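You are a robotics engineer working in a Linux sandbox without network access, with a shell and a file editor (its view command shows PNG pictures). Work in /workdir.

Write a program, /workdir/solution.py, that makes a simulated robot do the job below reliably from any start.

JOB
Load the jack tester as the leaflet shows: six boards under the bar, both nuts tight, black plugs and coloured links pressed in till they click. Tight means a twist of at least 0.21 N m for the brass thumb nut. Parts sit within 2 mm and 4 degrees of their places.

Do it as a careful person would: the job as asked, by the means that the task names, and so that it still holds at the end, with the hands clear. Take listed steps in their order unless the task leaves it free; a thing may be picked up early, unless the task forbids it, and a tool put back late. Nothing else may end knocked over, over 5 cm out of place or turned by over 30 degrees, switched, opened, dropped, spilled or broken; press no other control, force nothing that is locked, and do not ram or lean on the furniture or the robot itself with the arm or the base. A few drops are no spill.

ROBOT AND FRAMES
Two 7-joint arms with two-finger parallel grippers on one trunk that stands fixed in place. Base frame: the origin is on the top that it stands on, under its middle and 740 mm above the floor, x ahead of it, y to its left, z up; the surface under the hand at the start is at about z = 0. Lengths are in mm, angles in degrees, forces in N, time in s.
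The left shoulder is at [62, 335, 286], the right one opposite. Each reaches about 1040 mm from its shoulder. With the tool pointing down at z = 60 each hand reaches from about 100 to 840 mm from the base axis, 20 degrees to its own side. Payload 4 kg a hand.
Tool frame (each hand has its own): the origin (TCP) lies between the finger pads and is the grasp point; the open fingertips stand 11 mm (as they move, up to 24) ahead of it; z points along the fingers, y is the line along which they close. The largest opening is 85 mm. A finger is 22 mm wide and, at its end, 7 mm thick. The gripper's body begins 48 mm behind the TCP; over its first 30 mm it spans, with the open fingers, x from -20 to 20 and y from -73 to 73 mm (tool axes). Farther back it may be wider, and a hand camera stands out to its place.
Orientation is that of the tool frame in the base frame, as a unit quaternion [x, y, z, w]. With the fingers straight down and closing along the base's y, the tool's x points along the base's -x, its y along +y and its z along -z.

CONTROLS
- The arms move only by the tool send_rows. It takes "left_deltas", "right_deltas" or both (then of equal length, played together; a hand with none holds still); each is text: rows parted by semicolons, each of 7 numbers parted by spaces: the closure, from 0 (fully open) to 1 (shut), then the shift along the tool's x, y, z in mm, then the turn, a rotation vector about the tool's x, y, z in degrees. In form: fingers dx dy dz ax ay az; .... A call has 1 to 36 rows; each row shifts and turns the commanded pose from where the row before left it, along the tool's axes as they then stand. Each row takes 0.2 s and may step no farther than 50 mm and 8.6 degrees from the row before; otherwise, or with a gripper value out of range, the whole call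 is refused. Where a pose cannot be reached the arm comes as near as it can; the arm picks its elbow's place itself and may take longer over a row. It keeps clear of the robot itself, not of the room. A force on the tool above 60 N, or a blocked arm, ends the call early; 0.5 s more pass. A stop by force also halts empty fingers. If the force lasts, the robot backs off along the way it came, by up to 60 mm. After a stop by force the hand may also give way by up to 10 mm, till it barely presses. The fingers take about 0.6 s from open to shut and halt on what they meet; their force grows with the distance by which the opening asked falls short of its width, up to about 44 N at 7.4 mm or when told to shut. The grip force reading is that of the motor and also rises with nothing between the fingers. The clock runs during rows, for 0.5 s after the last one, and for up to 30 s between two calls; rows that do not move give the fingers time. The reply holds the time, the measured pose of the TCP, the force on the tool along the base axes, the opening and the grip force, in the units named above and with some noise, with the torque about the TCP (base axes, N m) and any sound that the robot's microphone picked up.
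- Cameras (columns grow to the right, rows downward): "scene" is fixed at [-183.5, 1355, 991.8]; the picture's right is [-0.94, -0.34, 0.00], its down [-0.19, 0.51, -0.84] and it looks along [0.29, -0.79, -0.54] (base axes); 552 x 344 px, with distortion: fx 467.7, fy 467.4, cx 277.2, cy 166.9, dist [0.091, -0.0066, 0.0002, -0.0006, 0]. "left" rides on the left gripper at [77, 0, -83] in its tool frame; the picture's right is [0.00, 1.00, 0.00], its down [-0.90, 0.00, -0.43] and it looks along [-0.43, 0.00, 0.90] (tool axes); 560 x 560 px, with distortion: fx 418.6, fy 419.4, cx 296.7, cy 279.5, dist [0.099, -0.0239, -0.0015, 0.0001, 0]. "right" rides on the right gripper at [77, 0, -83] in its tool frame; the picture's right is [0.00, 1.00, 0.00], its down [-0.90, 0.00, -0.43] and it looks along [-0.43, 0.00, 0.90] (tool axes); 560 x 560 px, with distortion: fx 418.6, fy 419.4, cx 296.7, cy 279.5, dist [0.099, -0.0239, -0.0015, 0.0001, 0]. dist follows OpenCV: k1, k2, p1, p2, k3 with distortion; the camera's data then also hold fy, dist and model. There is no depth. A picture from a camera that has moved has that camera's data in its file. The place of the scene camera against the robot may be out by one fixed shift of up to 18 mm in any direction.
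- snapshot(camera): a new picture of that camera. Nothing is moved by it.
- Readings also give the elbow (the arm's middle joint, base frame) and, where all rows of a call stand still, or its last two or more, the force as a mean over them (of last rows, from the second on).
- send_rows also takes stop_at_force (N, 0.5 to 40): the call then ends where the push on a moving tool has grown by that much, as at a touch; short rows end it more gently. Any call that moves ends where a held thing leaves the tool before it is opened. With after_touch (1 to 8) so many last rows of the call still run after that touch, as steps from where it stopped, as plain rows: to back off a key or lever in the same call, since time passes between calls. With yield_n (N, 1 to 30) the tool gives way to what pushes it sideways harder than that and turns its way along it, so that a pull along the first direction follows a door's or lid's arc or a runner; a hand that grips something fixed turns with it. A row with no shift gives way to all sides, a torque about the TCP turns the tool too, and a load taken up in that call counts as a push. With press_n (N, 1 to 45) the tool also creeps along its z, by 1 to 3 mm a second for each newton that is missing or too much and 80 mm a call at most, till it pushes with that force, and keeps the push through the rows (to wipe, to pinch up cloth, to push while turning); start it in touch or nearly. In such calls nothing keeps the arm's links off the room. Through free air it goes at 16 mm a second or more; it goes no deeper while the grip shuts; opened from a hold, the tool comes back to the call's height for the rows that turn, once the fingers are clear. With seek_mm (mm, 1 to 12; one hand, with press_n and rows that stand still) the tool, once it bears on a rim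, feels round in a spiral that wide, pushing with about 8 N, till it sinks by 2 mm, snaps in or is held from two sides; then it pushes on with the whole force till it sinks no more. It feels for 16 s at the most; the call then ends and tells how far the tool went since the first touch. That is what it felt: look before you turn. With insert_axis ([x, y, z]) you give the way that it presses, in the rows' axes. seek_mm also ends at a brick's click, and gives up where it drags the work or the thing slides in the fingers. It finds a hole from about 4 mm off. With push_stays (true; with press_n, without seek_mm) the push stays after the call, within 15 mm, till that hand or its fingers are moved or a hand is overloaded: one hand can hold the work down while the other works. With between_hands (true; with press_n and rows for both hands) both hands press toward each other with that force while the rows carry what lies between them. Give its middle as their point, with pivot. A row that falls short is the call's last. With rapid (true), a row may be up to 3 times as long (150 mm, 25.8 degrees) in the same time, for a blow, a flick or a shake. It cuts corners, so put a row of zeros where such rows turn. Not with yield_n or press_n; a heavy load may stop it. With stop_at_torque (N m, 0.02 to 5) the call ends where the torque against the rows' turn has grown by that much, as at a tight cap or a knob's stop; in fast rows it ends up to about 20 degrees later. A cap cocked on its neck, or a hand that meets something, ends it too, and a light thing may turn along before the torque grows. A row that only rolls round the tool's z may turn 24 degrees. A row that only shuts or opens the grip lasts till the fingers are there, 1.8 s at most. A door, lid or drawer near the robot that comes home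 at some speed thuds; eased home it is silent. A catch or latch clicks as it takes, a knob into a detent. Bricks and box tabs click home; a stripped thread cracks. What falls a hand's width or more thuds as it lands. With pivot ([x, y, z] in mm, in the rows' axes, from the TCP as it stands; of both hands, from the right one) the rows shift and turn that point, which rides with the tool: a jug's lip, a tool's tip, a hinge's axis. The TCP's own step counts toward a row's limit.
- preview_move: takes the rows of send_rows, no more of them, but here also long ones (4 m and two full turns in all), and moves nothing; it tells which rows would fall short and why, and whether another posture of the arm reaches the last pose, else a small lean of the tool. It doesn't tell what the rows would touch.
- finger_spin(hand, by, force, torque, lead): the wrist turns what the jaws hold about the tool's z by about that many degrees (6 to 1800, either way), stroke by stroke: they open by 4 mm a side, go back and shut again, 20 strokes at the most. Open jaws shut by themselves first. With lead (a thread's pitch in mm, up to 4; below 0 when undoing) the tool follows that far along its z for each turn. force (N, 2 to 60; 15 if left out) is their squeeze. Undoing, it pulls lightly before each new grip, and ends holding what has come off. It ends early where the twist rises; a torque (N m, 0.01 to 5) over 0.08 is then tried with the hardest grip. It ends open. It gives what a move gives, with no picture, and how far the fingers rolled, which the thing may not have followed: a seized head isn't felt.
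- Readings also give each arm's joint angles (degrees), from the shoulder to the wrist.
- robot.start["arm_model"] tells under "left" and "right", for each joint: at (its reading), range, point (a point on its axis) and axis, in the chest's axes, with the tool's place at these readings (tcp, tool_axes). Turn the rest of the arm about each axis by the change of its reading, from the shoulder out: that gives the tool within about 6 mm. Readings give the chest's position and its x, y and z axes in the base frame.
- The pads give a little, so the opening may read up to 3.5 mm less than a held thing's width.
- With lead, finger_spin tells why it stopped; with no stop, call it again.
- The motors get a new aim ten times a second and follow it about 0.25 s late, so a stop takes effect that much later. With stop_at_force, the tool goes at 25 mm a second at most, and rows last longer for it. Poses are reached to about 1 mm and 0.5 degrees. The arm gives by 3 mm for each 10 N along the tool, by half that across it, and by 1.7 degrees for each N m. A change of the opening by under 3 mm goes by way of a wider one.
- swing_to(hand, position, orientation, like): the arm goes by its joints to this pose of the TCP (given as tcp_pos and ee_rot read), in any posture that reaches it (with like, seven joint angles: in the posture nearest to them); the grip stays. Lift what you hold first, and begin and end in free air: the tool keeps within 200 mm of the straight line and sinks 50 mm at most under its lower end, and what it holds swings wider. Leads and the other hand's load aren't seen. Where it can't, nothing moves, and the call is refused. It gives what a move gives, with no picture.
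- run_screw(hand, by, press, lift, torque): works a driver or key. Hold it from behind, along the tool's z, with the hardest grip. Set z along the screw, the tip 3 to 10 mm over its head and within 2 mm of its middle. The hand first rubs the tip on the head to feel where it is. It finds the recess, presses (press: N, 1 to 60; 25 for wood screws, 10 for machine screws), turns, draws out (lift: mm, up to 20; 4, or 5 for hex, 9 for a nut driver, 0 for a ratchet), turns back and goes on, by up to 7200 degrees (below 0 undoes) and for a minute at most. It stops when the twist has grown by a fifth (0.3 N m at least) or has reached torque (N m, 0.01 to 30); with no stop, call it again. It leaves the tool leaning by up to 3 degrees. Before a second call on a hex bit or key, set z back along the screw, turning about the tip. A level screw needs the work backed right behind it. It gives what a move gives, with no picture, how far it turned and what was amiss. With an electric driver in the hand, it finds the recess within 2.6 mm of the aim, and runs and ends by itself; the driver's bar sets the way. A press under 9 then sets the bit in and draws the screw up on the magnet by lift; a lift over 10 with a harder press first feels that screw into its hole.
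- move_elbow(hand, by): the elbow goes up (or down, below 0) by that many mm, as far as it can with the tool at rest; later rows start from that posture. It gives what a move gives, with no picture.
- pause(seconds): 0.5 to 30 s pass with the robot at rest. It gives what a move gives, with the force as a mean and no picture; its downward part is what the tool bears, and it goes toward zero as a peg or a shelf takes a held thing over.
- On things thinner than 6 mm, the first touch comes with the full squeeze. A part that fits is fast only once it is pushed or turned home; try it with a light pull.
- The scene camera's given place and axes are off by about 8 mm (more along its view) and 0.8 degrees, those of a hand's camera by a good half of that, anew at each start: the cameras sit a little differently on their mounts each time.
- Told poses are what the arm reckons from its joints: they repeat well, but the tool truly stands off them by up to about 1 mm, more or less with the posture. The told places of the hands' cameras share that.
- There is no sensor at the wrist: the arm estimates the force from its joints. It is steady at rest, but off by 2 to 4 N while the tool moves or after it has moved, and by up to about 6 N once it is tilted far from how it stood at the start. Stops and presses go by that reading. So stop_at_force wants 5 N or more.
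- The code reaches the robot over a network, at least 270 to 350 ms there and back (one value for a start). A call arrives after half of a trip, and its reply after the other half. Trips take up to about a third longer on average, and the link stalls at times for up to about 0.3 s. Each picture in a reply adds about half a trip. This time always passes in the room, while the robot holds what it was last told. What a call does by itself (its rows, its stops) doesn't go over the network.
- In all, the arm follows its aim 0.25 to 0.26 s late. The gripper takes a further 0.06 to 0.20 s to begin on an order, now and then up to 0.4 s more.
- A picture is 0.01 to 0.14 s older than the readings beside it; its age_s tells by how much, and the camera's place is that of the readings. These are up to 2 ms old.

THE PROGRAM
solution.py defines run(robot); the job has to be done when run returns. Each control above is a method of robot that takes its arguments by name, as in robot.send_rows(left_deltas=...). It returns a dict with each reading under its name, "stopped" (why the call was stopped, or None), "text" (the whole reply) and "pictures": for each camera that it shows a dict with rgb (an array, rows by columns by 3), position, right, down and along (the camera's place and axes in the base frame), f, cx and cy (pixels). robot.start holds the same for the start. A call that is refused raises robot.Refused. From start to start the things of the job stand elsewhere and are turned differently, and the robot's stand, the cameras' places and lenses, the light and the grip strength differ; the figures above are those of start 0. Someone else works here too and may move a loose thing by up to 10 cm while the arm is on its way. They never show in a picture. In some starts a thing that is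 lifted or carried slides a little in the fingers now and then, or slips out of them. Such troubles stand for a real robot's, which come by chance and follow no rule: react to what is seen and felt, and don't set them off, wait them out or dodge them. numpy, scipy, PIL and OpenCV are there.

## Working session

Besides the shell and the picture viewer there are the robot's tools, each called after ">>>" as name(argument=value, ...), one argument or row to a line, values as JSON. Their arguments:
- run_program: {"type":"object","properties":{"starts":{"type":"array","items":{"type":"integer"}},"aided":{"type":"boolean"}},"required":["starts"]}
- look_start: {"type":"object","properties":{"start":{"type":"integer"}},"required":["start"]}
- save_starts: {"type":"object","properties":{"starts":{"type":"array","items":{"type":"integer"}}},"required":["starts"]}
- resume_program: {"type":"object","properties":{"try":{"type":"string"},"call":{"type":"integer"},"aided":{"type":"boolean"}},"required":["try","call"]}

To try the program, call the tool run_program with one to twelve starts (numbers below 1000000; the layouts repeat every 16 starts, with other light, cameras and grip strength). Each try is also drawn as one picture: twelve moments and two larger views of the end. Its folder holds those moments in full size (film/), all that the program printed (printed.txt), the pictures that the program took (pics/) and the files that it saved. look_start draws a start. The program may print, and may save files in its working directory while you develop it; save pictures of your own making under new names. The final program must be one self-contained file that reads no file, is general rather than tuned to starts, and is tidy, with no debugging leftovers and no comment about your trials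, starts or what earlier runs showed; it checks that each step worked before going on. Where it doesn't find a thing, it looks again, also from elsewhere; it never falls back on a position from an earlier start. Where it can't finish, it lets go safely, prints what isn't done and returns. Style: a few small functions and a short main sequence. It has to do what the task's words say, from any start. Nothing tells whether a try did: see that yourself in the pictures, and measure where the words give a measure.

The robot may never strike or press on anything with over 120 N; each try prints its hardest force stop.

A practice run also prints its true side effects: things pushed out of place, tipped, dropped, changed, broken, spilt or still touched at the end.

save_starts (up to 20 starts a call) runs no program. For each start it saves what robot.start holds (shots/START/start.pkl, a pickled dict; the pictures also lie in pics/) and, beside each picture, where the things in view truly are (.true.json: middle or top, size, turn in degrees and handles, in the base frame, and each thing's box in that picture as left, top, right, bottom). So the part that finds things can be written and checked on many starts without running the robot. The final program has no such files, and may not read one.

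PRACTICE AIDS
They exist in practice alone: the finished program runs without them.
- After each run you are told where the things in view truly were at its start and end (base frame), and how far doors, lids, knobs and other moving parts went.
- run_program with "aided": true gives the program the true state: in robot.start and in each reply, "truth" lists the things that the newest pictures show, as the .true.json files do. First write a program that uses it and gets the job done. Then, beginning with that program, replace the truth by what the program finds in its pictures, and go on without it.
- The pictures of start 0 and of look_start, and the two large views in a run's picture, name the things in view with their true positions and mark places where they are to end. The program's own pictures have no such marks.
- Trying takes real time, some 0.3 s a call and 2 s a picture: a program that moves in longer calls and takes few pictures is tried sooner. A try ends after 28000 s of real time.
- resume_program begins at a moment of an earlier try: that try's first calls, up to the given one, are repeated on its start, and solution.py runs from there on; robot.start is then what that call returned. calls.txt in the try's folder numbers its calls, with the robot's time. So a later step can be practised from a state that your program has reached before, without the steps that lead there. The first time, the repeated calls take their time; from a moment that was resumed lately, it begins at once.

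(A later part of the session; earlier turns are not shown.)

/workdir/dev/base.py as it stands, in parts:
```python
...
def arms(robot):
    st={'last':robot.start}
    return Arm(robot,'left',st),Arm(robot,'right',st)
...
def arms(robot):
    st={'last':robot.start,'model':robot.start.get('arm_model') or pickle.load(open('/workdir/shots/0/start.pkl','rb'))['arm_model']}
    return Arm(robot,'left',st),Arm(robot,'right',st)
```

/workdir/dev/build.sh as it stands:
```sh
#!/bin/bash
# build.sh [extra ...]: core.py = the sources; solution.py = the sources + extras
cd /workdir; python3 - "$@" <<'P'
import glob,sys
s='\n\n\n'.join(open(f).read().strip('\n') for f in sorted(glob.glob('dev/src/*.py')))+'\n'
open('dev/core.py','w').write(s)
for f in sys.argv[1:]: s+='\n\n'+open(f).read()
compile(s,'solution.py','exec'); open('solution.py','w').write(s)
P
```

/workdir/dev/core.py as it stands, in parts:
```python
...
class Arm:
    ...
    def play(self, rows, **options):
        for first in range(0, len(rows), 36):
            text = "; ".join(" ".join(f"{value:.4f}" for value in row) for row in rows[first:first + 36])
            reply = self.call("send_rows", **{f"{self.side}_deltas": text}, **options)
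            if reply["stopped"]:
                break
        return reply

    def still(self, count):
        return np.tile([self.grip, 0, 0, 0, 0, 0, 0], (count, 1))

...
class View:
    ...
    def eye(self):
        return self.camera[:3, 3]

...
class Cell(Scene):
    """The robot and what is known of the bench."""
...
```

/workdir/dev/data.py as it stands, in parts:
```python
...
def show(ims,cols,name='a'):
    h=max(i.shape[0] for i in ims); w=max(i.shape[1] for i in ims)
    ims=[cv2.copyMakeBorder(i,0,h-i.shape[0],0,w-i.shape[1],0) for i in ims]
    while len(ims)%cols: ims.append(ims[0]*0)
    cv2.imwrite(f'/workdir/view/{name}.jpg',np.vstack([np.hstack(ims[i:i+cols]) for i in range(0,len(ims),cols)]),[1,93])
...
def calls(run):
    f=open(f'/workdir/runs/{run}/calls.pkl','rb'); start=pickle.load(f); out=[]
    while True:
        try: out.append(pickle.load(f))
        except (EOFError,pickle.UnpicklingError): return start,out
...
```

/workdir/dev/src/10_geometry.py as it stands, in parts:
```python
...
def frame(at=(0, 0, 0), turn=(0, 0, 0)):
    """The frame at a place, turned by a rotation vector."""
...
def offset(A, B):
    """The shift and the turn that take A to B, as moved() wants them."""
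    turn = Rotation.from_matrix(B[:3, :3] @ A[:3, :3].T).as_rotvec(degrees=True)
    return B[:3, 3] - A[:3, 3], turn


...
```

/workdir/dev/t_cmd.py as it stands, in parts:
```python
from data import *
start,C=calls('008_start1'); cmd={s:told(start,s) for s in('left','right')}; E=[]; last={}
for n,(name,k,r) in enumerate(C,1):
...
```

```bash
cd /workdir/dev && cat src/50_parts.py src/60_cell.py src/65_look.py
```

```text
# ---------------------------------------------------------------- the loose parts

@dataclass(eq=False)
class Kind:
    """What is known beforehand about one sort of part. Directions and points are in the part's own frame."""
    name: str
    count: int
    shape: list
    colour: str  # its main colour, with the middle and the radius of that patch
    middle: tuple
    radius: float
    rests: list  # the directions that are up when it lies on a flat surface
    leans: np.ndarray  # other directions that may be up
    round: bool = False

    @cached_property
    def solids(self):
        return [solid for solid in self.shape if (solid.high - solid.low).min() > 1]

    @cached_property
    def points(self):
        """Points all over its surface."""
        points = []
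        for solid in self.solids:
            cage = lattice(*zip(solid.low, solid.high), 7)
            middle = solid.points.mean(0)
            points += [cage + (middle - cage) * np.array([first_hits(p, middle[None], [solid])[0] for p in cage])]
        return np.vstack(points)

    @cached_property
    def sketches(self):
        """Its outline from each of the SIGHTS, cut down to the same number of points, and a weight for its length."""
        outlines = [outline(self.shape, 400 * sight, 2.0) for sight in SIGHTS]
        lengths = np.array([len(points) for points, _, _ in outlines])
        return [np.array([arrays[n][np.linspace(0, len(arrays[n]) - 1, 44).astype(int)] for arrays in outlines], kind)
                for n, kind in enumerate((np.float32, np.float32, int))] + [(lengths / lengths.max()) ** 0.2]

    @cached_property
    def attitudes(self):
        """The ways in which it may lie, each with its patch over the origin and its lowest point on z = 0."""
        poses = upright(np.vstack([self.rests, self.leans])) @ frame(-np.array(self.middle))
        poses[:, 2, 3] -= carry(poses, self.points)[..., 2].min(1)
        return combined(turned(Z, np.arange(0, 360, 15)), poses)


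def leaning(angles, ways=1):
    return combined(turned(Z, np.arange(ways) * 360 / ways), turned(Y, np.array(angles)))[:, :3, 2]


SIGHTS = directions(160)
BOARD = Kind("board", 6, board_shape(), "white", (0, -5, 1.6), 16, [Z], leaning([17], 6))
BAR = Kind("bar", 1, bar_shape(), "hole", (0, 0, 4), 6, [Z], np.array([(0, y, 1) for y in (-1.2, -0.4, 0.4, 1.2)]))
NUT = Kind("nut", 2, nut_shape(), "brass", (0, 0, 0), 13, [Z, X], leaning([15, 30, 45, 60, 75]), True)
PLUG = Kind("plug", 6, plug_shape(), "black", (0, 0, 9), 8, [Z, X], leaning([15, 30, 45, 60, 75, 105, 125]), True)
LINKS = [Kind(f"{colour} link", 1, link_shape(colour), colour, (0, 0, 7.4), 12, [Z, Y, -Z, X],
              np.array([up for up in directions(50) if up[1] > 0])) for colour in SOCKET_YS]
KINDS = [BAR, BOARD, *LINKS, NUT, PLUG]


@dataclass(eq=False)
class Part:
    kind: Kind
    pose: np.ndarray
    score: float = 0.0  # the share of its outline that the pictures bear out
    evidence: float = 0.0  # the same in mm, less what they contradict
    views: list = field(default_factory=list)  # the pictures that show it where it is now
    in_hand: np.ndarray = None
    seated: bool = False

    @property
    def middle(self):
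        return carry(self.pose, np.array([self.kind.middle]))[0]

    def solids(self):
        return placed(self.kind.solids, self.pose)

    def overlaps(self, other):
        core = carry(self.pose, 0.7 * self.kind.points + 0.3 * np.array(self.kind.middle))
        return clearance(carry(inv(other.pose), core), other.kind.solids, enough=0) < -1


def judged(kind, pose, views, cover):
    """A part in this pose, with what the pictures say to it."""
    borne, length, visible = np.array([agreement(kind.shape, pose, view, cover) for view in views]).T
    return Part(kind, pose, borne.sum() / max(length.sum(), 1) * ramp(visible.sum(), 0.1, 0.7),
                borne.sum() - 0.45 * length.sum(), [view for view, share in zip(views, visible) if share > 0.3])


def rough_scores(kind, poses, view, margin):
    """How well a part in each of many poses would explain the picture."""
    sights = (unit(np.einsum("nij,ni->nj", poses[:, :3, :3], view.eye - poses[:, :3, 3])) @ SIGHTS.T).argmax(1)
    points, normals, colours, weights = kind.sketches
    inner, outer = (view.sample(view.project((points + step * normals)[sights], poses)) for step in (-margin, margin))
    colours = colours[sights]
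    contrast = np.einsum("npc,npc->np", inner - outer, CHANNELS[colours]) / (inner[..., 1] + outer[..., 1] + 30)
    return np.mean(view.likeness(inner, colours) * (0.15 + ramp(contrast, 0.02, 0.2)), 1) * weights[sights]


def search(kind, poses, views):
    """The few best poses near first guesses that were made for the first view."""
    if len(views) > 1:
        origins = poses[:, :3, 3]
        poses = np.concatenate([moved(poses, views[0].slid(origins, origins[:, 2] + up) - origins) for up in range(-8, 29, 4)])
    poses = poses[np.argsort(-sum(rough_scores(kind, poses, view, 2.5) for view in views))[:20]]
    random, swing = np.random.default_rng(0), min(1, 25 / np.ptp(kind.points[:, 0]))
    for shift, turn, margin in ((1.2, 7, 1.8), (0.6, 4, 1.2)):
        shifts, turns = random.normal(size=(2, 30 * len(poses), 3))
        poses = moved(np.repeat(poses, 30, 0), shift * shifts, turn * swing * turns)
        scores = np.mean([rough_scores(kind, poses, view, margin) for view in views], 0).reshape(-1, 30)
        poses, scores = poses[scores.argmax(1) + 30 * np.arange(len(scores))], scores.max(1)
    best = []
    for n in np.argsort(-scores):
        if scores[n] > max(0.33, 0.85 * scores.max()) and all(
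                norm(poses[n, :3, 3] - pose[:3, 3]) > 5 or angle_between(poses[n, :3, 2], pose[:3, 2]) > 15 for pose in best):
            best.append(poses[n])
    return best[:3]


def patches(kind, view, middle, extent, height=12.0):
    """Points at a height that lie in line with blobs of a kind's main colour, the clearest first."""
    step = kind.radius / 4
    ticks = np.arange(-extent - 3 * kind.radius, extent + 3 * kind.radius, step)
    grid = np.stack(np.meshgrid(middle[0] + ticks, middle[1] + ticks, height), -1)[:, :, 0].astype(np.float32)
    like = view.likeness(view.sample(view.project(grid)), COLOURS.index(kind.colour))
    blobs = cv2.GaussianBlur(like, (0, 0), 2.2) - cv2.GaussianBlur(like, (0, 0), 5.5)
    peaks = (blobs > 0.15) & (blobs == cv2.dilate(blobs, np.ones((9, 9))))
    points = grid[peaks][np.argsort(-blobs[peaks])].astype(float)
    return points[np.abs(points - middle)[:, :2].max(1) < extent]


def guesses(kind, view, foot):
    """Poses of a part whose patch is in line with a point of the surface that it lies on."""
    poses = combined(frame(foot + lattice((-1, 1), (-1, 1), (0, 0), 1) * kind.radius * 0.28), kind.attitudes)
    heights = carry(poses, np.array([kind.middle]))[:, 0, 2]
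    return moved(poses, (view.slid(foot, heights) - foot) * (1, 1, 0))


def bar_guesses(holes):
    """Poses of the bar that put two of its holes on these points."""
    poses = []
    for a, b in combinations(holes, 2):
        pitches = round(norm(b - a) / 40)
        if 1 <= pitches <= 3 and abs(norm(b - a) / pitches - 40) < 4:
            between = frame((a + b) / 2, np.degrees(np.arctan2(*(b - a)[1::-1])) * Z)
            poses += [between @ frame((20 * pitches - x, 0, -8)) for x in JACK_YS[:-pitches]]
    return combined(poses, BAR.attitudes[:len(BAR.leans) + 1])


class Scene:
    """What is known of the bench, and how it is found in pictures."""

    def __init__(self, robot_body):
        self.robot_body = self.standing = robot_body
        self.fixtures = []
        self.leaflets = [easel(420, (-1500, 1500)), box((690, 900), (-1500, 1500), (0, 1500))]
        self.tester = None
        self.parts = []

    def set_tester(self, tester):
        self.tester, self.fixtures = tester, placed(fixture_shapes(), tester)
        self.standing = self.robot_body + placed(neighbour_shapes(), tester)
        self.leaflets = [easel(160, (-1000, 350)).at(tester)]

    def loose(self, kind=None):
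        return [part for part in self.parts if not part.seated and kind in (part.kind, None)]

    def supports(self, without=None):
        seated = [solid for part in self.parts if part.seated and part is not without for solid in part.solids()]
        return [BENCH] + self.fixtures + seated

    def cover(self, without=None):
        return self.supports(without) + self.standing + self.leaflets

    def obstacles(self, without=None):
        loose = [solid for part in self.parts if not part.seated and part is not without for solid in part.solids()]
        return self.cover(without) + loose

    def fit_leaflets(self, views):
        sheet = box((0, 297), (-210, 210), (-0.5, 0), "paper").at(turned(Y, -62))
        points, normals = rim(sheet, np.array([-300, 0, 500]), 30)
        self.leaflets = []
        for y, spare in ((0, easel(170, (-300, 320))), (-650, easel(205, (-950, -385)))):
            poses = self.tester @ frame(lattice((150, 270), (y - 160, y + 160), (0, 0), 7))
            scores = sum((view.likeness(view.sample(view.project(points - side * 7 * normals, poses)), COLOURS.index("paper"))
                          * side).sum(1) for view in views for side in (1, -1))
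            pose = fit([sheet], poses[scores.argmax()], views, self.standing, (30, 30, 0.01, 0.01, 0.01, 5), reach=8)
            self.leaflets.append(easel(0, (-212, 212)).at(pose) if scores.max() > 5 else spare.at(self.tester))

    def feet(self, view, points):
        """Where the lines of sight through these points meet a surface on which a part could lie."""
        if not len(points):
            return points
        feet = view.eye + (points - view.eye) * np.minimum(first_hits(view.eye, points, self.supports()).min(1), 9)[:, None]
        x, y, _ = carry(inv(self.tester), feet).T
        return feet[view.shows(feet, self.standing + self.leaflets) & (x > -345) & (x < 425) & (y > -690) & (y < 615)]

    def flattened(self, part):
        """The pose in which a part would lie flat on the surface under it, if that is about how it lies."""
        ups = np.vstack([part.kind.rests, np.negative(part.kind.rests)]) @ part.pose[:3, :3].T
        if part.kind.round and abs(part.pose[2, 2]) < 0.5:
            ups = (Z - part.pose[2, 2] * part.pose[:3, 2])[None]
        up = ups[ups[:, 2].argmax()]
        pose = frame(part.middle) @ upright(up) @ frame(-part.middle) @ part.pose
        drops = np.arange(-3, 3, 0.1)
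        poses = moved(pose, np.outer(-drops, Z))
        touching = clearance(carry(poses, part.kind.points), self.supports(), enough=1) < 0.05
        return poses[touching.argmax()] if angle_between(up, Z) < 12 and touching.argmax() else None

    def refined(self, kind, poses, views, reach=2.0):
        """The part that explains the pictures best, starting from these poses."""
        cover, slack = self.cover(), (20, 20, 10 if len(views) > 1 else 1, 15, 15, 30)
        parts = [judged(kind, fit(kind.shape, pose, views, cover, slack, reach=reach), views, cover) for pose in poses]
        best = max(parts, key=lambda part: part.evidence, default=None)
        if not best or best.score < 0.45:
            return None
        pose = self.flattened(best)
        if pose is not None:
            flat = judged(kind, fit(kind.shape, pose, views, cover, (9, 9, 0.01, 0.01, 0.01, 30), reach=1.5), views, cover)
            return flat if flat.score > best.score - 0.04 else best
        return best

    def explains(self, view, point):
        """Whether a part that is well borne out lies in line with this point."""
        sure = [part for part in self.parts if part.seated or (part.score > 0.7 and len(part.views) > 1)]
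        near = point + lattice((-4, 4), (-4, 4), (0, 0), 8)
        return bool(sure) and hidden(view.eye, 2 * near - view.eye, [solid for part in sure for solid in part.solids()]).any()

    def admit(self, part):
        """Add a part to those known, unless a better one is in its place."""
        if part and part.score > 0.52:
            rivals = [other for other in self.parts if other.overlaps(part) or part.overlaps(other)]
            if all(not other.seated and other.evidence < part.evidence for other in rivals):
                self.parts = [other for other in self.parts if other not in rivals] + [part]

    def find_parts(self, views, middle=None, extent=380, kinds=KINDS):
        """Look for parts not yet known in pictures taken at about the same time."""
        cover = self.cover()
        for kind, view in product(kinds, views):
            centre = view.on_level((280, 250), 12)[0] if middle is None else view.slid(middle, 12)
            points = patches(kind, view, centre, extent + 100 * (kind is BAR))
            for foot in self.feet(view, points) if kind is not BAR else [None]:
                if kind is BAR:
                    poses, others = bar_guesses(points[view.shows(points, self.standing + self.leaflets)][:50]), views
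                elif not self.explains(view, foot):
                    poses = guesses(kind, view, foot)
                else:
                    continue
                if len(poses):
                    self.admit(self.examine(kind, poses, view, views, cover))

    def examine(self, kind, poses, view, views, cover):
        scores = rough_scores(kind, poses, view, 2.5)
        if scores.max() < 0.4:
            return None
        poses = poses[np.argsort(-scores)[:120]]
        body = carry(poses[0], kind.points[::5]) + 3 * Z
        worth = {other: other.shows(body, cover).mean() for other in views if other is not view}
        others = sorted((other for other in worth if worth[other] > 0.4), key=lambda other: -worth[other] * other.scale(body[0]))
        views = [view] + others[:2]
        return self.refined(kind, search(kind, poses, views), views)

    def review(self, views, middle, extent):
        """Bring the list of parts round a place up to date."""
        for part in self.loose():
            if part in self.parts and clearance(middle[None], part.solids(), enough=extent) < extent:
                now = judged(part.kind, part.pose, views, self.obstacles(part))
                if len(now.views) > 1:
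                    self.parts.remove(part)
                    self.admit(self.refined(part.kind, [part.pose], views, 3))
        self.find_parts(views, middle, extent)
# ---------------------------------------------------------------- moving about the bench

def raised(chain, joints, height):
    """The posture with the hand lifted by about that much."""
    lifted = chain.like(joints, moved(chain.forward(joints)[0], height * Z))
    if np.isfinite(chain.strain(lifted)) and np.abs(lifted - joints).max() < 60:
        return lifted
    return joints - np.eye(7)[1] * chain.signs[1] * height / 6


def routes(arm, goal):
    """Paths of joint angles to the goal, the most direct first."""
    chain, start = arm.chain, arm.joints

    def through(*stops):
        legs = [np.linspace(a, b, int(np.abs(b - a).max() / 1.5) + 2)[1:] for a, b in zip(stops, stops[1:])]
        return np.vstack([start] + legs)

    yield through(start, goal)
    for height in (40, 90, 160, 260):
        yield through(start, raised(chain, start, height), raised(chain, goal, height), goal)
    for back, height in product((0, 60), (0, 60, 160)):
        ends = [chain.like(end, chain.forward(end)[0] @ frame(-back * Z)) for end in (start, goal)]
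        if np.isfinite(chain.strain(np.array(ends))).all():
            first, last = (raised(chain, end, height) for end in ends)
            high = [np.where(np.isin(np.arange(7), (1, 3)), arm.parked, end) for end in (first, last)]
            yield through(start, first, last, goal)
            yield through(start, first, *high, last, goal)


class Cell(Scene):
    """The robot and what is known of the bench."""

    def __init__(self, robot):
        readings = dict(robot.start)
        self.robot = robot
        self.arms = [Arm(robot, side, readings) for side in ("left", "right")]
        super().__init__(MAST + [solid for arm in self.arms for solid in arm.column])

    def other(self, arm):
        return self.arms[arm is self.arms[0]]

    def room(self, arm, joints, gap, solids, enough=25.0):
        """The clearance of the arm, its hand and its load in each posture."""
        tools = arm.chain.forward(joints)[0]
        gaps = np.minimum(hand_clearance(tools, gap, solids, enough),
                          clearance(arm.chain.balls(joints), solids, Chain.RADII, enough))
        if arm.load:
            points = carry(tools @ arm.load.in_hand, arm.load.kind.points)
            gaps = np.minimum(gaps, clearance(points, solids, 0, enough))
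        return gaps

    def route(self, arm, goal, solids):
        best, best_room = None, -np.inf
        for path in routes(arm, goal):
            room = self.room(arm, np.vstack([path[::2], goal]), arm.gap, solids)
            if room.min() > min(room[0], room[-1]) - 1:
                return path
            if room.min() > best_room:
                best, best_room = path, room.min()
        if best_room < 8:
            raise Setback(f"no free way for the {arm.side} arm")
        return best

    def travel(self, arm, goal, make_way=True):
        """Take the arm through free air to a posture; the other arm gives way if it has to."""
        other, solids = self.other(arm), self.obstacles(arm.load)
        path = self.route(arm, goal, solids + other.solids(other.parked if make_way else other.joints))
        if make_way and self.room(arm, path[::3], arm.gap, other.solids(other.joints), 70).min() < 70:
            self.park(other)
        stopped = arm.follow(path)["stopped"] or ""
        if "force" in stopped or "outside" in stopped:
            raise Setback(f"the {arm.side} arm met something on its way")
        tool = arm.chain.forward(goal)[0]
        if not arm.is_at(tool) or arm.chain.strain(arm.joints) > arm.chain.strain(goal) + 0.8:
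            arm.swing(goal)
        if not arm.is_at(tool):
            raise Setback(f"the {arm.side} arm did not arrive")

    def park(self, arm):
        goal = np.r_[arm.parked[:6], np.clip(arm.joints[6], -150, 150)]
        if arm.joints[5] * goal[5] < 0:
            goal[4:6] = np.copysign(155, arm.joints[4]), -goal[5]
        if np.abs(goal - arm.joints).max() > 30:
            self.travel(arm, goal, make_way=False)

    def snap(self, arm):
        picture = self.robot.snapshot(camera=arm.side)["pictures"][arm.side]
        other = self.other(arm)
        return View(picture, arm.told, arm, arm.gap, other.solids(other.joints))

    def look(self, target, distance, slant=20, arms=None, apart=()):
        """Picture a place from about that distance and slant, and not from where the `apart` views were."""
        aims = combined(turned(Z, np.arange(0, 360, 30)), turned(Y, 180 - np.arange(10, 61, 10)),
                        turned(Z, np.arange(0, 360, 45)))
        cost = np.abs(angle_between(aims[:, :3, 2], -Z) - slant) / 12
        for view in apart:
            cost += np.maximum(0, 45 - angle_between(aims[:, :3, 2], target - view.eye)) / 8
        solids, options = self.obstacles(), []
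        for arm, stretch in product(arms or self.arms, (1, 1.3, 1.7)):
            tools = frame(target) @ aims @ frame(-distance * stretch * Z) @ inv(arm.mount)
            joints = arm.chain.inverse(tools, SWIVELS[:6], FLIPS[:6])
            total = arm.chain.strain(joints) + np.nan_to_num(norm(joints - arm.joints, axis=-1)) / 100
            for n, k in enumerate(total.argmin(1)):
                options.append((total[n, k] + cost[n] + 5 * (stretch - 1), arm, joints[n, k], tools[n]))
        for total, arm, joints, tool in sorted(options, key=lambda option: option[0])[:400]:
            if not np.isfinite(total) or self.room(arm, joints[None], OPEN, solids)[0] < 22 or tool[2, 3] < 85:
                continue
            if first_hits((tool @ arm.mount)[:3, 3], target[None], self.standing + self.fixtures).min() > 0.97:
                self.travel(arm, joints)
                return self.snap(arm)
        raise Setback("no place to look from")
# ---------------------------------------------------------------- finding things

def tester_in(view):
    """The tester's frame, roughly, if the picture shows its whole nest."""
    nest, (red, _, blue) = nest_shape(), np.moveaxis(np.log(view.rgb + np.float32(6)), -1, 0)
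    for level in (0.5, 0.3, 0.15):
        for contour in cv2.findContours(np.uint8(red - blue > level), cv2.RETR_LIST, cv2.CHAIN_APPROX_SIMPLE)[0]:
            if cv2.contourArea(contour) < 2000:
                continue
            middle, size, yaw = cv2.minAreaRect(view.on_level(contour, DECK + 2)[:, :2].astype(np.float32))
            if abs(max(size) - 253) < 20 and abs(min(size) - 62) < 10:
                poses = frame((*middle, 0), (yaw + 90 * (size[0] > size[1])) * Z) @ turned(Z, np.array([0, 180])) @ frame(26 * X)
                for pose in poses:
                    borne, length, _ = agreement(nest[-6:], fit(nest, pose, [view], [], (20, 20, 20, 1, 1, 5), reach=6), view, [])
                    if borne > 0.3 * length:
                        return pose
    return None


def find_tester(cell):
    here = np.mean([arm.tool[1, 3] for arm in cell.arms])
    for slant, y in product((20, 40), (here, 0, 250, 500, -250, -500)):
        with suppress(Setback):
            tester = tester_in(cell.look(np.array([300, y, DECK]), 480, slant))
            if tester is not None:
                return tester
    raise Setback("the tester is not in sight")


def learn_station(cell):
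    """Find the tester, calibrate both cameras on it and map what stands round it. Returns the pictures."""
    cell.set_tester(find_tester(cell))
    target, views, found = carry(cell.tester, np.array([(-10, 0, 45)]))[0], [], []
    for arm in cell.arms:
        for _ in range(3):
            own, arm.mount = [], CAMERA
            for _ in range(3):
                own.append(cell.look(target, 240, 30, [arm], own))
            tester = calibrate(arm, own, found[0] if found else cell.tester)
            borne, length, _ = np.array([agreement(nest_shape(), tester, view, []) for view in own]).T
            if (borne > 0.6 * length).all():
                break
        else:
            raise Setback(f"the {arm.side} camera could not be calibrated")
        views += own
        found.append(tester)
    shift, turn = offset(np.eye(4), moved(found[0], *np.divide(offset(*found), 2)))
    cell.set_tester(frame(shift, turn * Z))
    for arm, tester in zip(cell.arms, found):
        arm.correction = cell.tester @ inv(tester)
    cell.fit_leaflets(views)
    return views


def survey(cell, views, slant=15):
    """Picture the whole work area and list the parts on it."""
    for x, y in ((130, -360), (-180, -360), (-180, -120), (110, -120), (110, 130), (-180, 130), (-160, 380), (110, 380)):
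        with suppress(Setback):
            views.append(cell.look(carry(cell.tester, np.array([(x, y, 45)]))[0], 380, slant))
    cell.fit_leaflets(views)
    cell.find_parts(views[::-1])


def inspect(cell, part):
    """Look at a part and its neighbours closely from two sides. Returns the part as it is found now, or None."""
    target, views = part.middle + 6 * Z, []
    for slant in (20, 30):
        views.append(cell.look(target, 260 if part.kind is BAR else 170, slant, apart=views))
    cell.parts.remove(part)
    cell.review(views, target, 190 if part.kind is BAR else 90)
    near = [other for other in cell.loose(part.kind) if norm(other.middle - part.middle) < 30 and views[0] in other.views]
    return min(near, key=lambda other: norm(other.middle - part.middle), default=None)
```

```bash
cd /workdir/dev && cat src/70_plan.py x_phys.py x_log.py tr.sh data.py
```

```text
# ---------------------------------------------------------------- planning grips

HOVER = 70.0
ROLLS, HALF_TURN = turned(Z, np.arange(0, 360, 15)), turned(Z, np.array([0, 180]))
ALL_TILTS = np.arange(-165, 181, 15)


class Hold:
    """A pair of faces that a part can be gripped by.

    In each of the frames the fingers close along y and reach down to z = 0. The face is given by its
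    ranges of x and z there; `share` is how much of it the pads cover in a good grip.
    """

    def __init__(self, frames, width, face, share, tilts, cost=0.0):
        tilts = np.array(tilts)
        height = 11 * (np.abs(np.sin(np.radians(tilts))) + np.abs(np.cos(np.radians(tilts))))
        tools = frame(np.outer(height, Z)) @ turned(Y, 180 + tilts) @ frame((11 - tip_reach(width)) * Z)
        self.tools = combined(frames, tools)
        self.faces = np.repeat(carry(frames, lattice(face[0], (0, 0), face[1], 2)), len(tilts), 0)
        self.width, self.share, self.cost = width, share, cost

    def firmness(self, tools, faces):
        x, _, z = np.moveaxis(carry(inv(tools), faces), -1, 0)
        depth = np.minimum(11 - np.abs(x), tip_reach(self.width) - z)
        return np.minimum(1, ramp(depth, 0.5, 3).mean(-1) / self.share)


def holds_of(kind):
    sideways, endways = turned(Z, 90), turned(X, 90)
    if kind is BOARD:
        return [Hold(combined(frame((0, 8, 10.9)), ROLLS), 11, ((0, 0), (0, 7)), 0.65, [0, -15, 15, -30, 30]),
                Hold(combined(frame((0, 4, -9)), sideways, HALF_TURN), 30, ((-17, 17), (10, 10)), 0.4, ALL_TILTS, 5)]
    if kind is BAR:
        frames = combined(turned(X, np.array([0, 180])), frame([(x, 0, -6) for x in (0, -20, 20, -40, 40)]), HALF_TURN)
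        return [Hold(frames, 26, ((-10, 10), (2, 10)), 0.6, [0, -15, 15, -30, 30]),
                Hold(combined(HALF_TURN, endways, frame(-4 * Z), HALF_TURN), 8, ((-10, 10), (0, 17)), 0.6, [0, -30, 30], 5)]
    if kind is NUT:
        return [Hold(combined(frame(-3 * Z), ROLLS), 28, ((0, 0), (1, 10)), 0.7, ALL_TILTS),
                Hold(combined(ROLLS, endways, frame(-6 * Z), HALF_TURN), 15, ((-6, 6), (0, 12)), 0.5, [0], 5)]
    if kind is PLUG:
        return [Hold(combined(frame(-5 * Z), ROLLS), 13, ((0, 0), (-2, 24)), 0.5, ALL_TILTS),
                Hold(combined(ROLLS, endways, frame([(x, 0, -5) for x in (0, -7, 7)]), HALF_TURN), 43, ((0, 0), (5, 5)), 1, [0], 6)]
    return [Hold(HALF_TURN, 13, ((-12, 12), (0, 19)), 0.4, ALL_TILTS),
            Hold(combined(sideways, HALF_TURN), 33, ((-2, 2), (0, 19)), 0.5, ALL_TILTS, 1),
            Hold(combined(HALF_TURN, endways, frame(-5 * Z), HALF_TURN), 39, ((-8, 8), (5, 5)), 1, [0], 6)]


@dataclass(eq=False)
class Seat:
    """Where a part belongs: its equally good poses there, and how high above them it is lined up."""
    kind: Kind
    poses: np.ndarray
    height: float
    lean: float  # how far from upright the hand may be as it puts the part in
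    part: Part = None


def seats_on(tester):
    """All seats in the leaflet's order."""
    def at(x, y, z, yaw, *turns):
        return combined(tester @ frame((x, y, z), yaw * Z), *turns)

    return ([Seat(BOARD, at(JACK_X - 8, y, DECK, -90), 12, 32) for y in JACK_YS]
            + [Seat(BAR, at(JACK_X, 0, DECK + 14, 90, HALF_TURN, turned(X, np.array([0, 180]))), 24, 32)]
            + [Seat(NUT, at(JACK_X, y, DECK + 25.5, 0, ROLLS), 16, 6) for y in STUD_YS]
            + [Seat(PLUG, at(JACK_X, y, DECK + 27, 0, ROLLS), 19, 66) for y in JACK_YS]
            + [Seat(link, at(SOCKET_X, SOCKET_YS[link.colour], DECK + 6.5, 90, HALF_TURN), 21, 66) for link in LINKS])


@dataclass(eq=False)
class Grip:
    cost: float
    tool: np.ndarray
    width: float
    gap: float
    arm: Arm = None
    joints: np.ndarray = None  # the posture in which the hand hovers before it


def levelled(part):
    """The part's pose, a round one rolled about its own axis till its y axis is level."""
    roll = np.degrees(np.arctan2(part.pose[2, 1], part.pose[2, 0])) if part.kind.round else 0
    return part.pose @ turned(Z, roll)


def free_grips(part, solids, spare):
    """The grips on a part that leave the hand some room to spare, each as deep as it can be."""
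    pose, grips = levelled(part), []
    for hold, margin in product(holds_of(part.kind), (5, 2)):
        tools, faces, gap = pose @ hold.tools, carry(pose, hold.faces), hold.width + 2 * margin
        closing = frame((tip_reach(hold.width) - tip_reach(gap)) * Z)
        fine = (tools[:, 2, 2] < -0.42) & (np.abs(tools[:, 2, 1]) < 0.8)
        tools, faces = tools[fine], faces[fine]
        room = np.full(len(tools), -np.inf)
        for least_lift in (0, 0, 1.5, 2, 3, 3, 0):
            tight = (room < spare) & (hold.firmness(tools, faces) > 0.35)
            room[tight] = hand_clearance(tools[tight] @ closing, gap, solids, 4)
            tight &= room < spare
            ups = unit(Z - tools[tight, 2, 1, None] * tools[tight, :3, 1])
            tools[tight, :3, 3] += ups * np.maximum(spare + 0.1 - room[tight], least_lift)[:, None]
        firmness = hold.firmness(tools, faces)
        fine = (room >= spare) & (firmness > 0.35)
        tools, firmness = tools[fine], firmness[fine]
        way = np.array([hand_clearance(tools @ frame(-back * Z), gap, solids, 8) for back in (6, 15, 30, 50, HOVER)])
        cost = (hold.cost + 3 * (1 - firmness) + (5 - margin) / 4 + (8 - way.mean(0)) / 3 + 5 * np.abs(tools[:, 2, 1])
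                + 2 * (1 + tools[:, 2, 2]) + np.maximum(0, norm(tools[:, :2, 3] - pose[:2, 3], axis=1) - 15) / 15)
        grips += [Grip(cost[n], tools[n], hold.width, gap) for n in np.flatnonzero(way.min(0) >= spare)]
    return grips


def best_posture(cell, arm, starts, ends, solids, like):
    """For straight strokes: the cheapest posture at the start of each that keeps the arm clear, and its cost."""
    joints, cost = arm.chain.stroke_strain(starts, ends)
    cost = cost + np.nan_to_num(norm(joints - like, axis=-1)) / 150
    possible = np.isfinite(cost)
    room = clearance(arm.chain.balls(arm.chain.inverse(ends)[possible]), solids, Chain.RADII, 30)
    cost[possible] += np.where(room < 8, np.inf, (30 - room) / 15)
    pick = np.arange(len(cost)), cost.argmin(1)
    return joints[pick], cost[pick]


def placing(cell, arm, part, in_hand, gap, seat, like):
    """The cheapest way to bring a part, so held, to a seat: cost, the part's pose there and the posture above it."""
    solids, tools = cell.obstacles(part), seat.poses @ inv(in_hand)
    tools = tools[angle_between(tools[:, :3, 2], -Z) < seat.lean]
    room = np.minimum(hand_clearance(tools, gap, solids, 8), hand_clearance(tools @ frame(-30 * Z), gap, solids, 8))
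    tools, room = tools[room > 0.8], room[room > 0.8]
    if not len(tools):
        return np.inf, None, None
    joints, cost = best_posture(cell, arm, moved(tools, (seat.height + 25) * Z), tools, solids, like)
    cost += (8 - room) / 8 + 3 * (1 + tools[:, 2, 2]) - tools[:, 2, 0]
    best = cost.argmin()
    return cost[best], tools[best] @ in_hand, joints[best]


def best_grip(cell, part, seat, solids, spare=1.0):
    """The grip by which a part is best taken to a seat in one go, or None."""
    grips, options = free_grips(part, solids, spare), []
    grips = [grip for grip in grips
             if angle_between((seat.poses @ inv(part.pose) @ grip.tool)[:, :3, 2], -Z).min() < seat.lean]
    if not grips:
        return None
    tools = np.array([grip.tool for grip in grips])
    for arm in cell.arms:
        joints, cost = best_posture(cell, arm, tools @ frame(-HOVER * Z), tools, solids, arm.joints)
        options += [replace(grip, cost=grip.cost + cost[n], arm=arm, joints=joints[n])
                    for n, grip in enumerate(grips) if np.isfinite(cost[n])]
    best, least = None, np.inf
    for n, grip in enumerate(sorted(options, key=lambda grip: grip.cost)[:80]):
        if grip.cost > least or (best and n > 25):
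            break
        cost = grip.cost + placing(cell, grip.arm, part, inv(grip.tool) @ part.pose, grip.width + 8, seat, grip.joints)[0]
        if cost < least:
            best, least = grip, cost
    return best
def vec(T): return np.concatenate(offset(np.eye(4),T))
def measure_load(cell, arm):
    part, view = arm.load, cell.snap(arm)
    slack = (3, 0.3, 0.7, 0.5, 4, 4 if part.kind is BOARD else 0.5)
    pose = fit(part.kind.shape, view.tool @ part.in_hand, [view], cell.cover(), slack, view.tool[:3, :3], 2.5)
    j = judged(part.kind, pose, [view], cell.cover())
    note('in hand', np.concatenate(offset(part.in_hand, inv(view.tool) @ pose)), 'score %.2f' % j.score)
    if j.score > 0.45: part.in_hand = inv(view.tool) @ pose
    T = fit(nest_shape(), cell.tester, [view], [s for p in cell.parts if p.seated for s in p.solids()]+placed(part.kind.solids,pose), (1, 1, 0.2, 0.01, 0.01, 0.2), reach=2)
    note('tester off', np.concatenate(offset(cell.tester, T)).round(2).tolist())
    return T @ inv(cell.tester)

def do(cell, seat):
    for part in sorted(cell.loose(seat.kind), key=lambda p: -p.score):
        if best_grip(cell, part, seat, cell.obstacles(part)): break
    else: raise Setback('no direct')
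    part = inspect(cell, part)
    if not part: raise Setback('gone')
    grip = best_grip(cell, part, seat, cell.obstacles(part))
    if not grip: raise Setback('no grip')
    arm = grip.arm
    note(part.kind.name, vec(part.pose), 'score %.2f' % part.score, 'tilt', angle_between(grip.tool[:3, 2], -Z).round())
    arm.grip = closure(grip.gap)
    cell.travel(arm, grip.joints)
    view = cell.snap(arm)
    now = judged(part.kind, part.pose, [view], cell.cover())
    note('hover score %.2f' % now.score)
    if now.views and now.score < 0.3: arm.set_gap(OPEN); raise Setback('moved')
    arm.glide(grip.tool @ frame(-12 * Z), step=20)
    r = arm.glide(grip.tool, step=3, stop_at_force=8)
    note('at grip', vec(inv(grip.tool) @ arm.tool))
    arm.set_gap(0)
    part.in_hand = inv(arm.tool) @ part.pose; part.in_hand[1, 3] = (inv(grip.tool) @ part.pose)[1, 3]; arm.load = part
    arm.glide(moved(arm.tool, 60 * Z), step=12)
    cost, goal, joints = placing(cell, arm, part, part.in_hand, grip.width + 8, seat, arm.joints)
    cell.travel(arm, joints)
    arm.glide(moved(goal, seat.height * Z) @ inv(part.in_hand), step=10)
    goal = measure_load(cell, arm) @ goal
    at = lambda h: moved(goal, h * Z) @ inv(part.in_hand)
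    err = lambda: note('part off', np.concatenate(offset(goal, arm.tool @ part.in_hand)))
    err(); arm.glide(at(seat.height - 2), step=3); err()
    if part.kind in (BOARD, BAR):
        arm.glide(at(-3), step=1.5, stop_at_force=6); err()
        arm.play(arm.still(3)); err()
    elif part.kind is NUT:
        arm.glide(at(3), step=1, stop_at_force=6); err()
        arm.play(arm.still(3)); err()
        for k in range(4):
            r = arm.call('finger_spin', hand=arm.side, by=1800, force=15, torque=0.3, lead=1.25); err()
            if (arm.tool @ part.in_hand)[2,3]-goal[2,3] < 0.8 or 'twist' in r['text']: break
    else:
        axis = (-arm.tool[2, :3]).tolist()
        arm.glide(at(-1), step=1.5, stop_at_force=6); err()
        arm.play(arm.still(3)); err()
        cell.snap(arm)
        for k in range(10):
            r = arm.play(np.vstack([np.r_[arm.grip, np.multiply(axis, 1.5), 0, 0, 0], arm.still(2)])); err()
            if 'click' in r['text'] or abs(arm.read('force')[2]) > 35: break
    cell.snap(arm)
    arm.set_gap(grip.width + 8); arm.load = None; part.pose = goal; part.seated = True
    arm.glide(arm.tool @ frame(-HOVER * Z), step=15)
    arm.set_gap(OPEN)
    view = cell.snap(arm)
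    pose = fit(part.kind.shape, goal, [view], cell.cover(part))
    note('seated', np.concatenate(offset(goal, pose)), 'score %.2f' % judged(part.kind, pose, [view], cell.cover(part)).score)

def run(robot):
    cell = Cell(robot)
    survey(cell, learn_station(cell))
    note([(p.kind.name, round(p.score, 2)) for p in cell.parts])
    for seat in seats_on(cell.tester):
        for k in range(2):
            try: do(cell, seat); break
            except Setback as e:
                print(seat.kind.name, e)
                if any(a.load for a in cell.arms): return
import pickle as _pk, time as _tm
class _Logged:
    def __init__(s,robot):
        s._r=robot; s.start=robot.start; s.Refused=robot.Refused; s._f=open('trace.txt','w'); s._n=0; s._t=_tm.time(); s._p=open('calls.pkl','wb')
        if 'arm_model' not in s.start: s.start=dict(s.start,arm_model=_pk.load(open('/workdir/shots/0/start.pkl','rb'))['arm_model'])
        _pk.dump({k:v for k,v in s.start.items() if k!='pictures'},s._p)
    def note(s,*a):
        print('      #',*a,file=s._f,flush=True)
    def __getattr__(s,name):
        def f(**k):
            s._n+=1; t=_tm.time()
            try: r=getattr(s._r,name)(**k)
            except s.Refused as e:
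                s._n-=1; print(name,'REFUSED',e,file=s._f,flush=True); _pk.dump((name,k,str(e)),s._p); raise
            side=k.get('hand') or k.get('camera') or ('left' if 'left_deltas' in k else 'right')
            o={a:b for a,b in k.items() if a not in('hand','camera','left_deltas','right_deltas','like','position','orientation')}
            line=f"{s._n} [{t-s._t:.0f}+{_tm.time()-t:.1f}] {name[:5]} {side[0]}"
            if name=='send_rows': line+=f" n={k[side+'_deltas'].count(';')+1}"
            if 'time' in r:
                ex=[l for l in r['text'].split('\n') if not l.startswith(('time','left_','right_','chest','truth')) and 'joints allow' not in l]
                line+=f" {o or ''} t={r['time']} p={r[side+'_tcp_pos']} F={r[side+'_force']} gap={r[side+'_finger_gap']}/{r[side+'_grasp_force']} q={[round(v) for v in r[side+'_joint angles']]} {' | '.join(ex)}"
            print(line.replace(', ',','),file=s._f,flush=True)
            _pk.dump((name,k,r),s._p); s._p.flush()
            return r
        return f
_run=run
def run(robot):
    import builtins
    r=_Logged(robot)
    def pr(*a,**k):
        builtins.print(*a,**k)
        if 'file' not in k: r.note(*a)
    globals()['print']=pr; globals()['note']=r.note
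    np.set_printoptions(precision=1,suppress=True,linewidth=200)
    c=_tm.process_time(); _run(r); builtins.print('real %.0f s, cpu %.0f s'%(_tm.time()-r._t,_tm.process_time()-c))
#!/bin/bash
# tr.sh run from to : compact trace between call numbers
awk -v a=$2 -v b=$3 '$1 ~ /^[0-9]+$/ {n=$1} n>=a && n<=b' /workdir/runs/$1/trace.txt | sed -E 's/ \[[0-9]+\+[0-9.]+\]//; s/ q=\[[^]]*\]//; s/send_ //; s/ t=[0-9.]+//; s/\{.stop_at_force.: ([0-9.]+)\}/SF\1/; s/stopped in row ([0-9]+) \([a-z]+ hand\)/STOP\1/; s/; the commanded pose is now the measured one//' | sed -E "s/: the force on the tool changed by as much as was asked; the commanded pose now lies on the row.s line,as far along as the tool got//" | cut -c1-${4:-260}
import pickle,glob,time,sys
from core import *
import core
np.set_printoptions(precision=2,suppress=True,linewidth=200)
OFF={2:(0,100),15:(0,100),4:(0,-100),8:(0,-100),9:(0,-100),11:(0,300),13:(0,400),14:(0,500),12:(-50,-150)}
class Fake:
    Refused=RuntimeError
    def __init__(s,start): s.start=start
def tester0(s): return frame(np.r_[np.add((315,-5),OFF.get(s%16,(0,0))),0])
def load(s):
    f=sorted(glob.glob(f'/workdir/runs/*_start{s}/log.pkl'))[-1]
    d=pickle.load(open(f,'rb')); cell=Cell(Fake(d['start'])); cell.views=[]; arms={a.side:a for a in cell.arms}
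    for l in d['log']:
        a=arms[l['side']]; o=cell.other(a)
        v=View(l['picture'],l['tool'],a,l['gap'],o.solids(l['other'])); v.tag=l['tag']; v.truth=l['truth']; cell.views.append(v)
    return cell
STARTS=[0,2,3,7,9,10,11,12,13,14,15]
def draw(view,items,k=2,crop=None,text=None,out=None):
    """items: (solids,pose,bgr)"""
    im=cv2.resize(view.rgb[:,:,::-1],None,fx=k,fy=k,interpolation=cv2.INTER_CUBIC)
    for solids,pose,col in items:
        p,n,c=outline(solids,carry(inv(pose),view.eye[None])[0],2.5/view.scale(pose[:3,3])*2/k*1.5)
        for u in (view.project(carry(pose,p))+.5)*k-.5:
            if abs(u).max()<1e4: cv2.circle(im,(int(u[0]*16),int(u[1]*16)),8,col,-1,cv2.LINE_AA,4)
    if crop is not None:
        c,r=crop; u=(view.project(np.array([c],float))[0]+.5)*k; r=int(r*view.scale(np.array(c))*k)
        im=cv2.getRectSubPix(im,(2*r,2*r),tuple(map(float,u.round()+.5)))
    if out: im=cv2.resize(im,(out,out),interpolation=cv2.INTER_AREA)
    if text: cv2.putText(im,text,(3,12),0,0.42,(0,255,255),1,cv2.LINE_AA)
    return im
def show(ims,cols,name='a'):
    h=max(i.shape[0] for i in ims); w=max(i.shape[1] for i in ims)
    ims=[cv2.copyMakeBorder(i,0,h-i.shape[0],0,w-i.shape[1],0) for i in ims]
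    while len(ims)%cols: ims.append(ims[0]*0)
    cv2.imwrite(f'/workdir/view/{name}.jpg',np.vstack([np.hstack(ims[i:i+cols]) for i in range(0,len(ims),cols)]),[1,93])
def vec(T): return np.concatenate(offset(np.eye(4),T))

def loadcal(s):
    cell=load(s); T=cell.tester=tester0(s)
    try: CAL=pickle.load(open('/workdir/dev/cal2.pkl','rb'))
    except FileNotFoundError: CAL={}
    for a in cell.arms:
        if (s,a.side) not in CAL:
            c=T@inv(calibrate(a,[v for v in cell.views if v.tag=='cal' and v.arm is a],T)); CAL[s,a.side]=a.mount,c,a.gains
            pickle.dump(CAL,open('/workdir/dev/cal2.pkl','wb'))
        a.mount,a.correction,a.gains=CAL[s,a.side]
    cell.fixtures=placed(fixture_shapes(),T); cell.standing+=placed(neighbour_shapes(),T)
    return cell
NAMES={'jack board':'board','clamp bar':'bar','brass thumb nut':'nut','black test plug':'plug','red link plug':'red link','yellow link plug':'yellow link','blue link plug':'blue link'}
def truths(views):
    seen=[]
    for v in views:
        for t in v.truth or []:
            if t['name'] in NAMES and not any(norm(np.subtract(t['centre'],s['centre']))<5 for s in seen): seen.append(t)
    return seen
def centre(p): return carry(p.pose,np.array([[0,0,9.5 if p.kind.name=='board' else 0]]))[0]
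def match(p,T):
    c=[t for t in T if NAMES[t['name']]==p.kind.name]
    if not c: return None,99
    t=min(c,key=lambda t:norm(centre(p)-t['centre'])); return t,norm(centre(p)-t['centre'])
def tilt(p): return angle_between(p.pose[:3,2],Z)
def calls(run):
    f=open(f'/workdir/runs/{run}/calls.pkl','rb'); start=pickle.load(f); out=[]
    while True:
        try: out.append(pickle.load(f))
        except (EOFError,pickle.UnpicklingError): return start,out
def told(r,side): return frame(r[side+'_tcp_pos'],Rotation.from_quat(r[side+'_ee_rot']).as_rotvec(degrees=True))
```

```bash
cd /workdir/dev && cat > t_ih.py <<'E'
from data import *
start,C=calls('008_start1')
C=[c for c in C if not isinstance(c[2],str)]
ims=[]
for n in (73,191,212,269,284,420):
    k=n-1
    while C[k][0]!='snapshot': k+=1
    p=list(C[k][2]['pictures'].values())[0]
    im=p['rgb'][:,:,::-1].copy(); cv2.putText(im,str(k+1),(3,14),0,0.5,(0,255,255),1); ims.append(im)
show(ims,3)
E
python3 t_ih.py; ls /workdir/runs/008_start1 /workdir/runs/008_start1/film
```

```text
/workdir/runs/008_start1:
calls.pkl
calls.txt
film
film.png
pics
printed.txt
solution.py
trace.txt

/workdir/runs/008_start1/film:
00_0s.png
01_30s.png
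02_66s.png
03_122s.png
04_157s.png
05_219s.png
06_280s.png
07_395s.png
08_598s.png
09_749s.png
10_1024s.png
11_1123s.png
```

View /workdir/view/a.jpg

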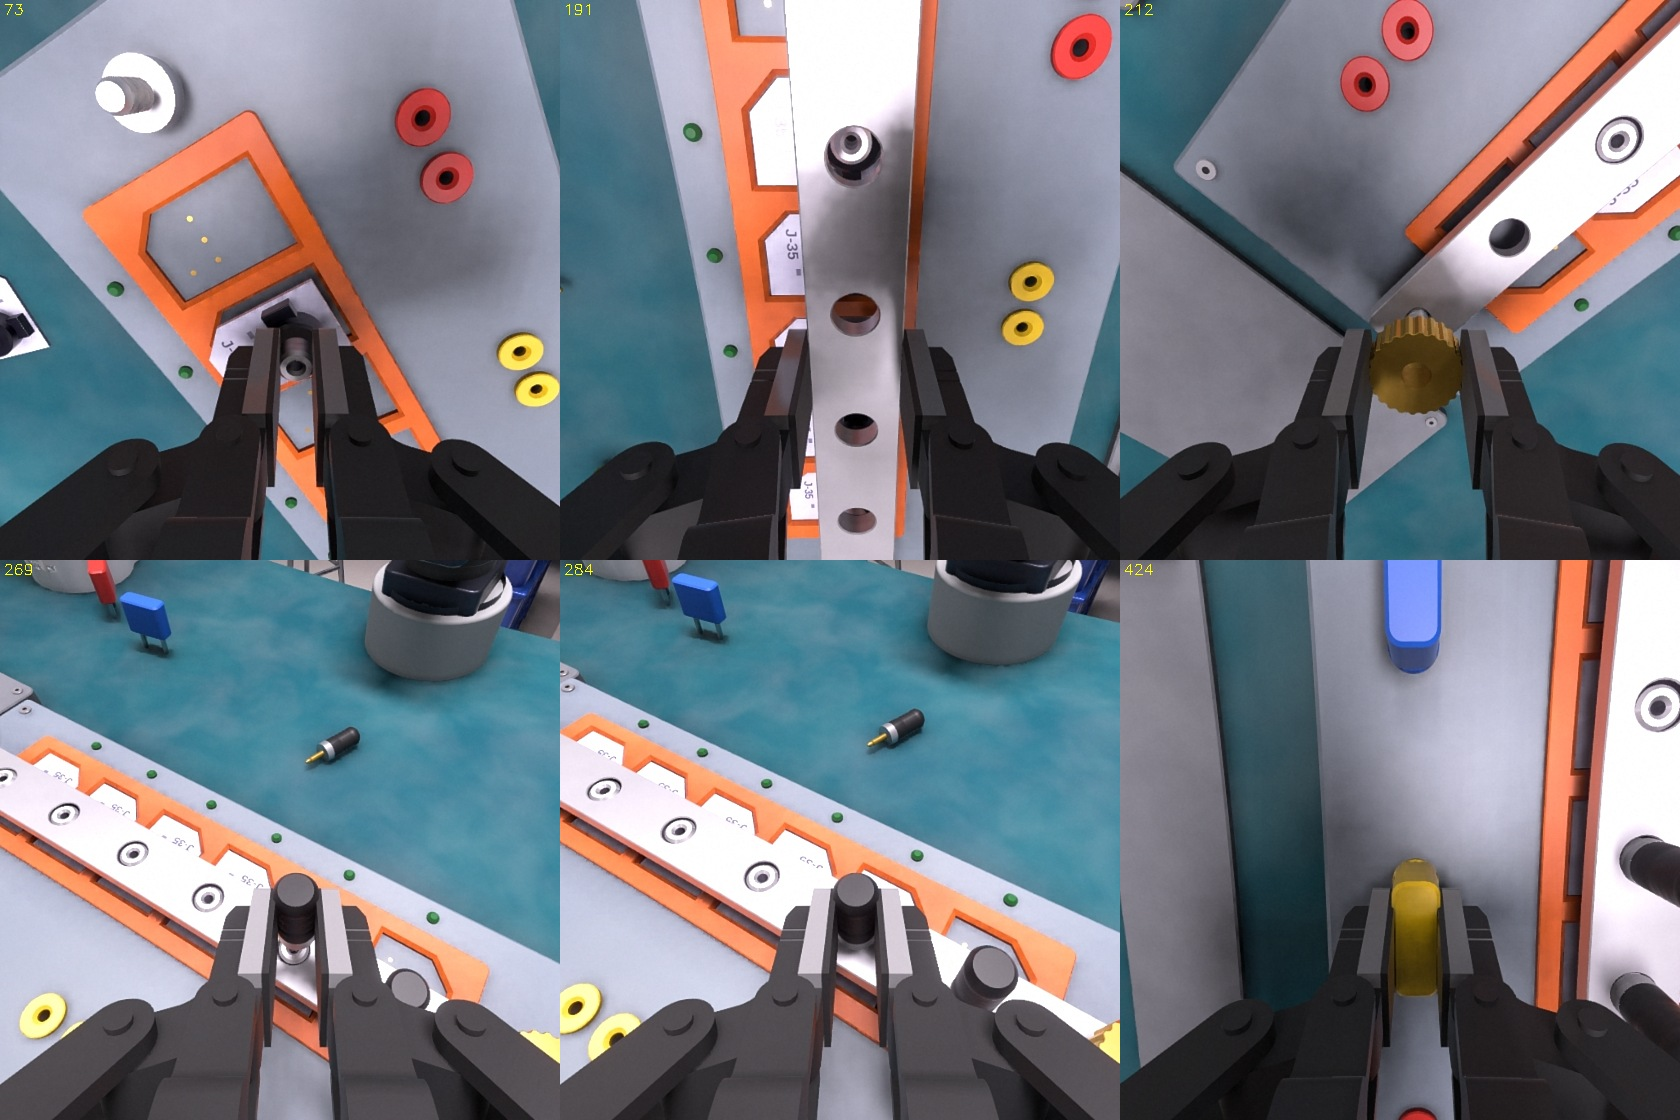

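```bash
cd /workdir/dev && cat > x_e.py <<'E'
def run(robot):
    cell = Cell(robot); arm = cell.arms[0]
    np.set_printoptions(precision=2, suppress=True)
    cmd = arm.told
    def go(tag, d, n=1, still=1, **o):
        nonlocal cmd
        rows = np.vstack([np.tile(np.r_[0, np.divide(d, n), 0, 0, 0], (n, 1)), arm.still(still)])
        arm.play(rows, **o); cmd = cmd @ frame(d)
        print(tag, d, np.concatenate(offset(np.eye(4), inv(cmd) @ arm.told)))
    go('big', (0, 100, 100), 6)
    for k in range(2): go('still', (0, 0, 0))
    for k in range(6): go('down', (0, 0, 2))
    for k in range(6): go('tiny', (0.1, 0, 0))
    for k in range(5): go('small', (0, 0.4, 0))
    for k in range(6): go('alt', (0, 0, 5 * (-1) ** k), 2, 2)
    for k in range(5): go('sf', (0, 0, 3), 3, 1, stop_at_force=6)
    for k in range(4): go('1', (1, 0, 0))
E
./build.sh dev/x_e.py
```

```text
(no output)
```

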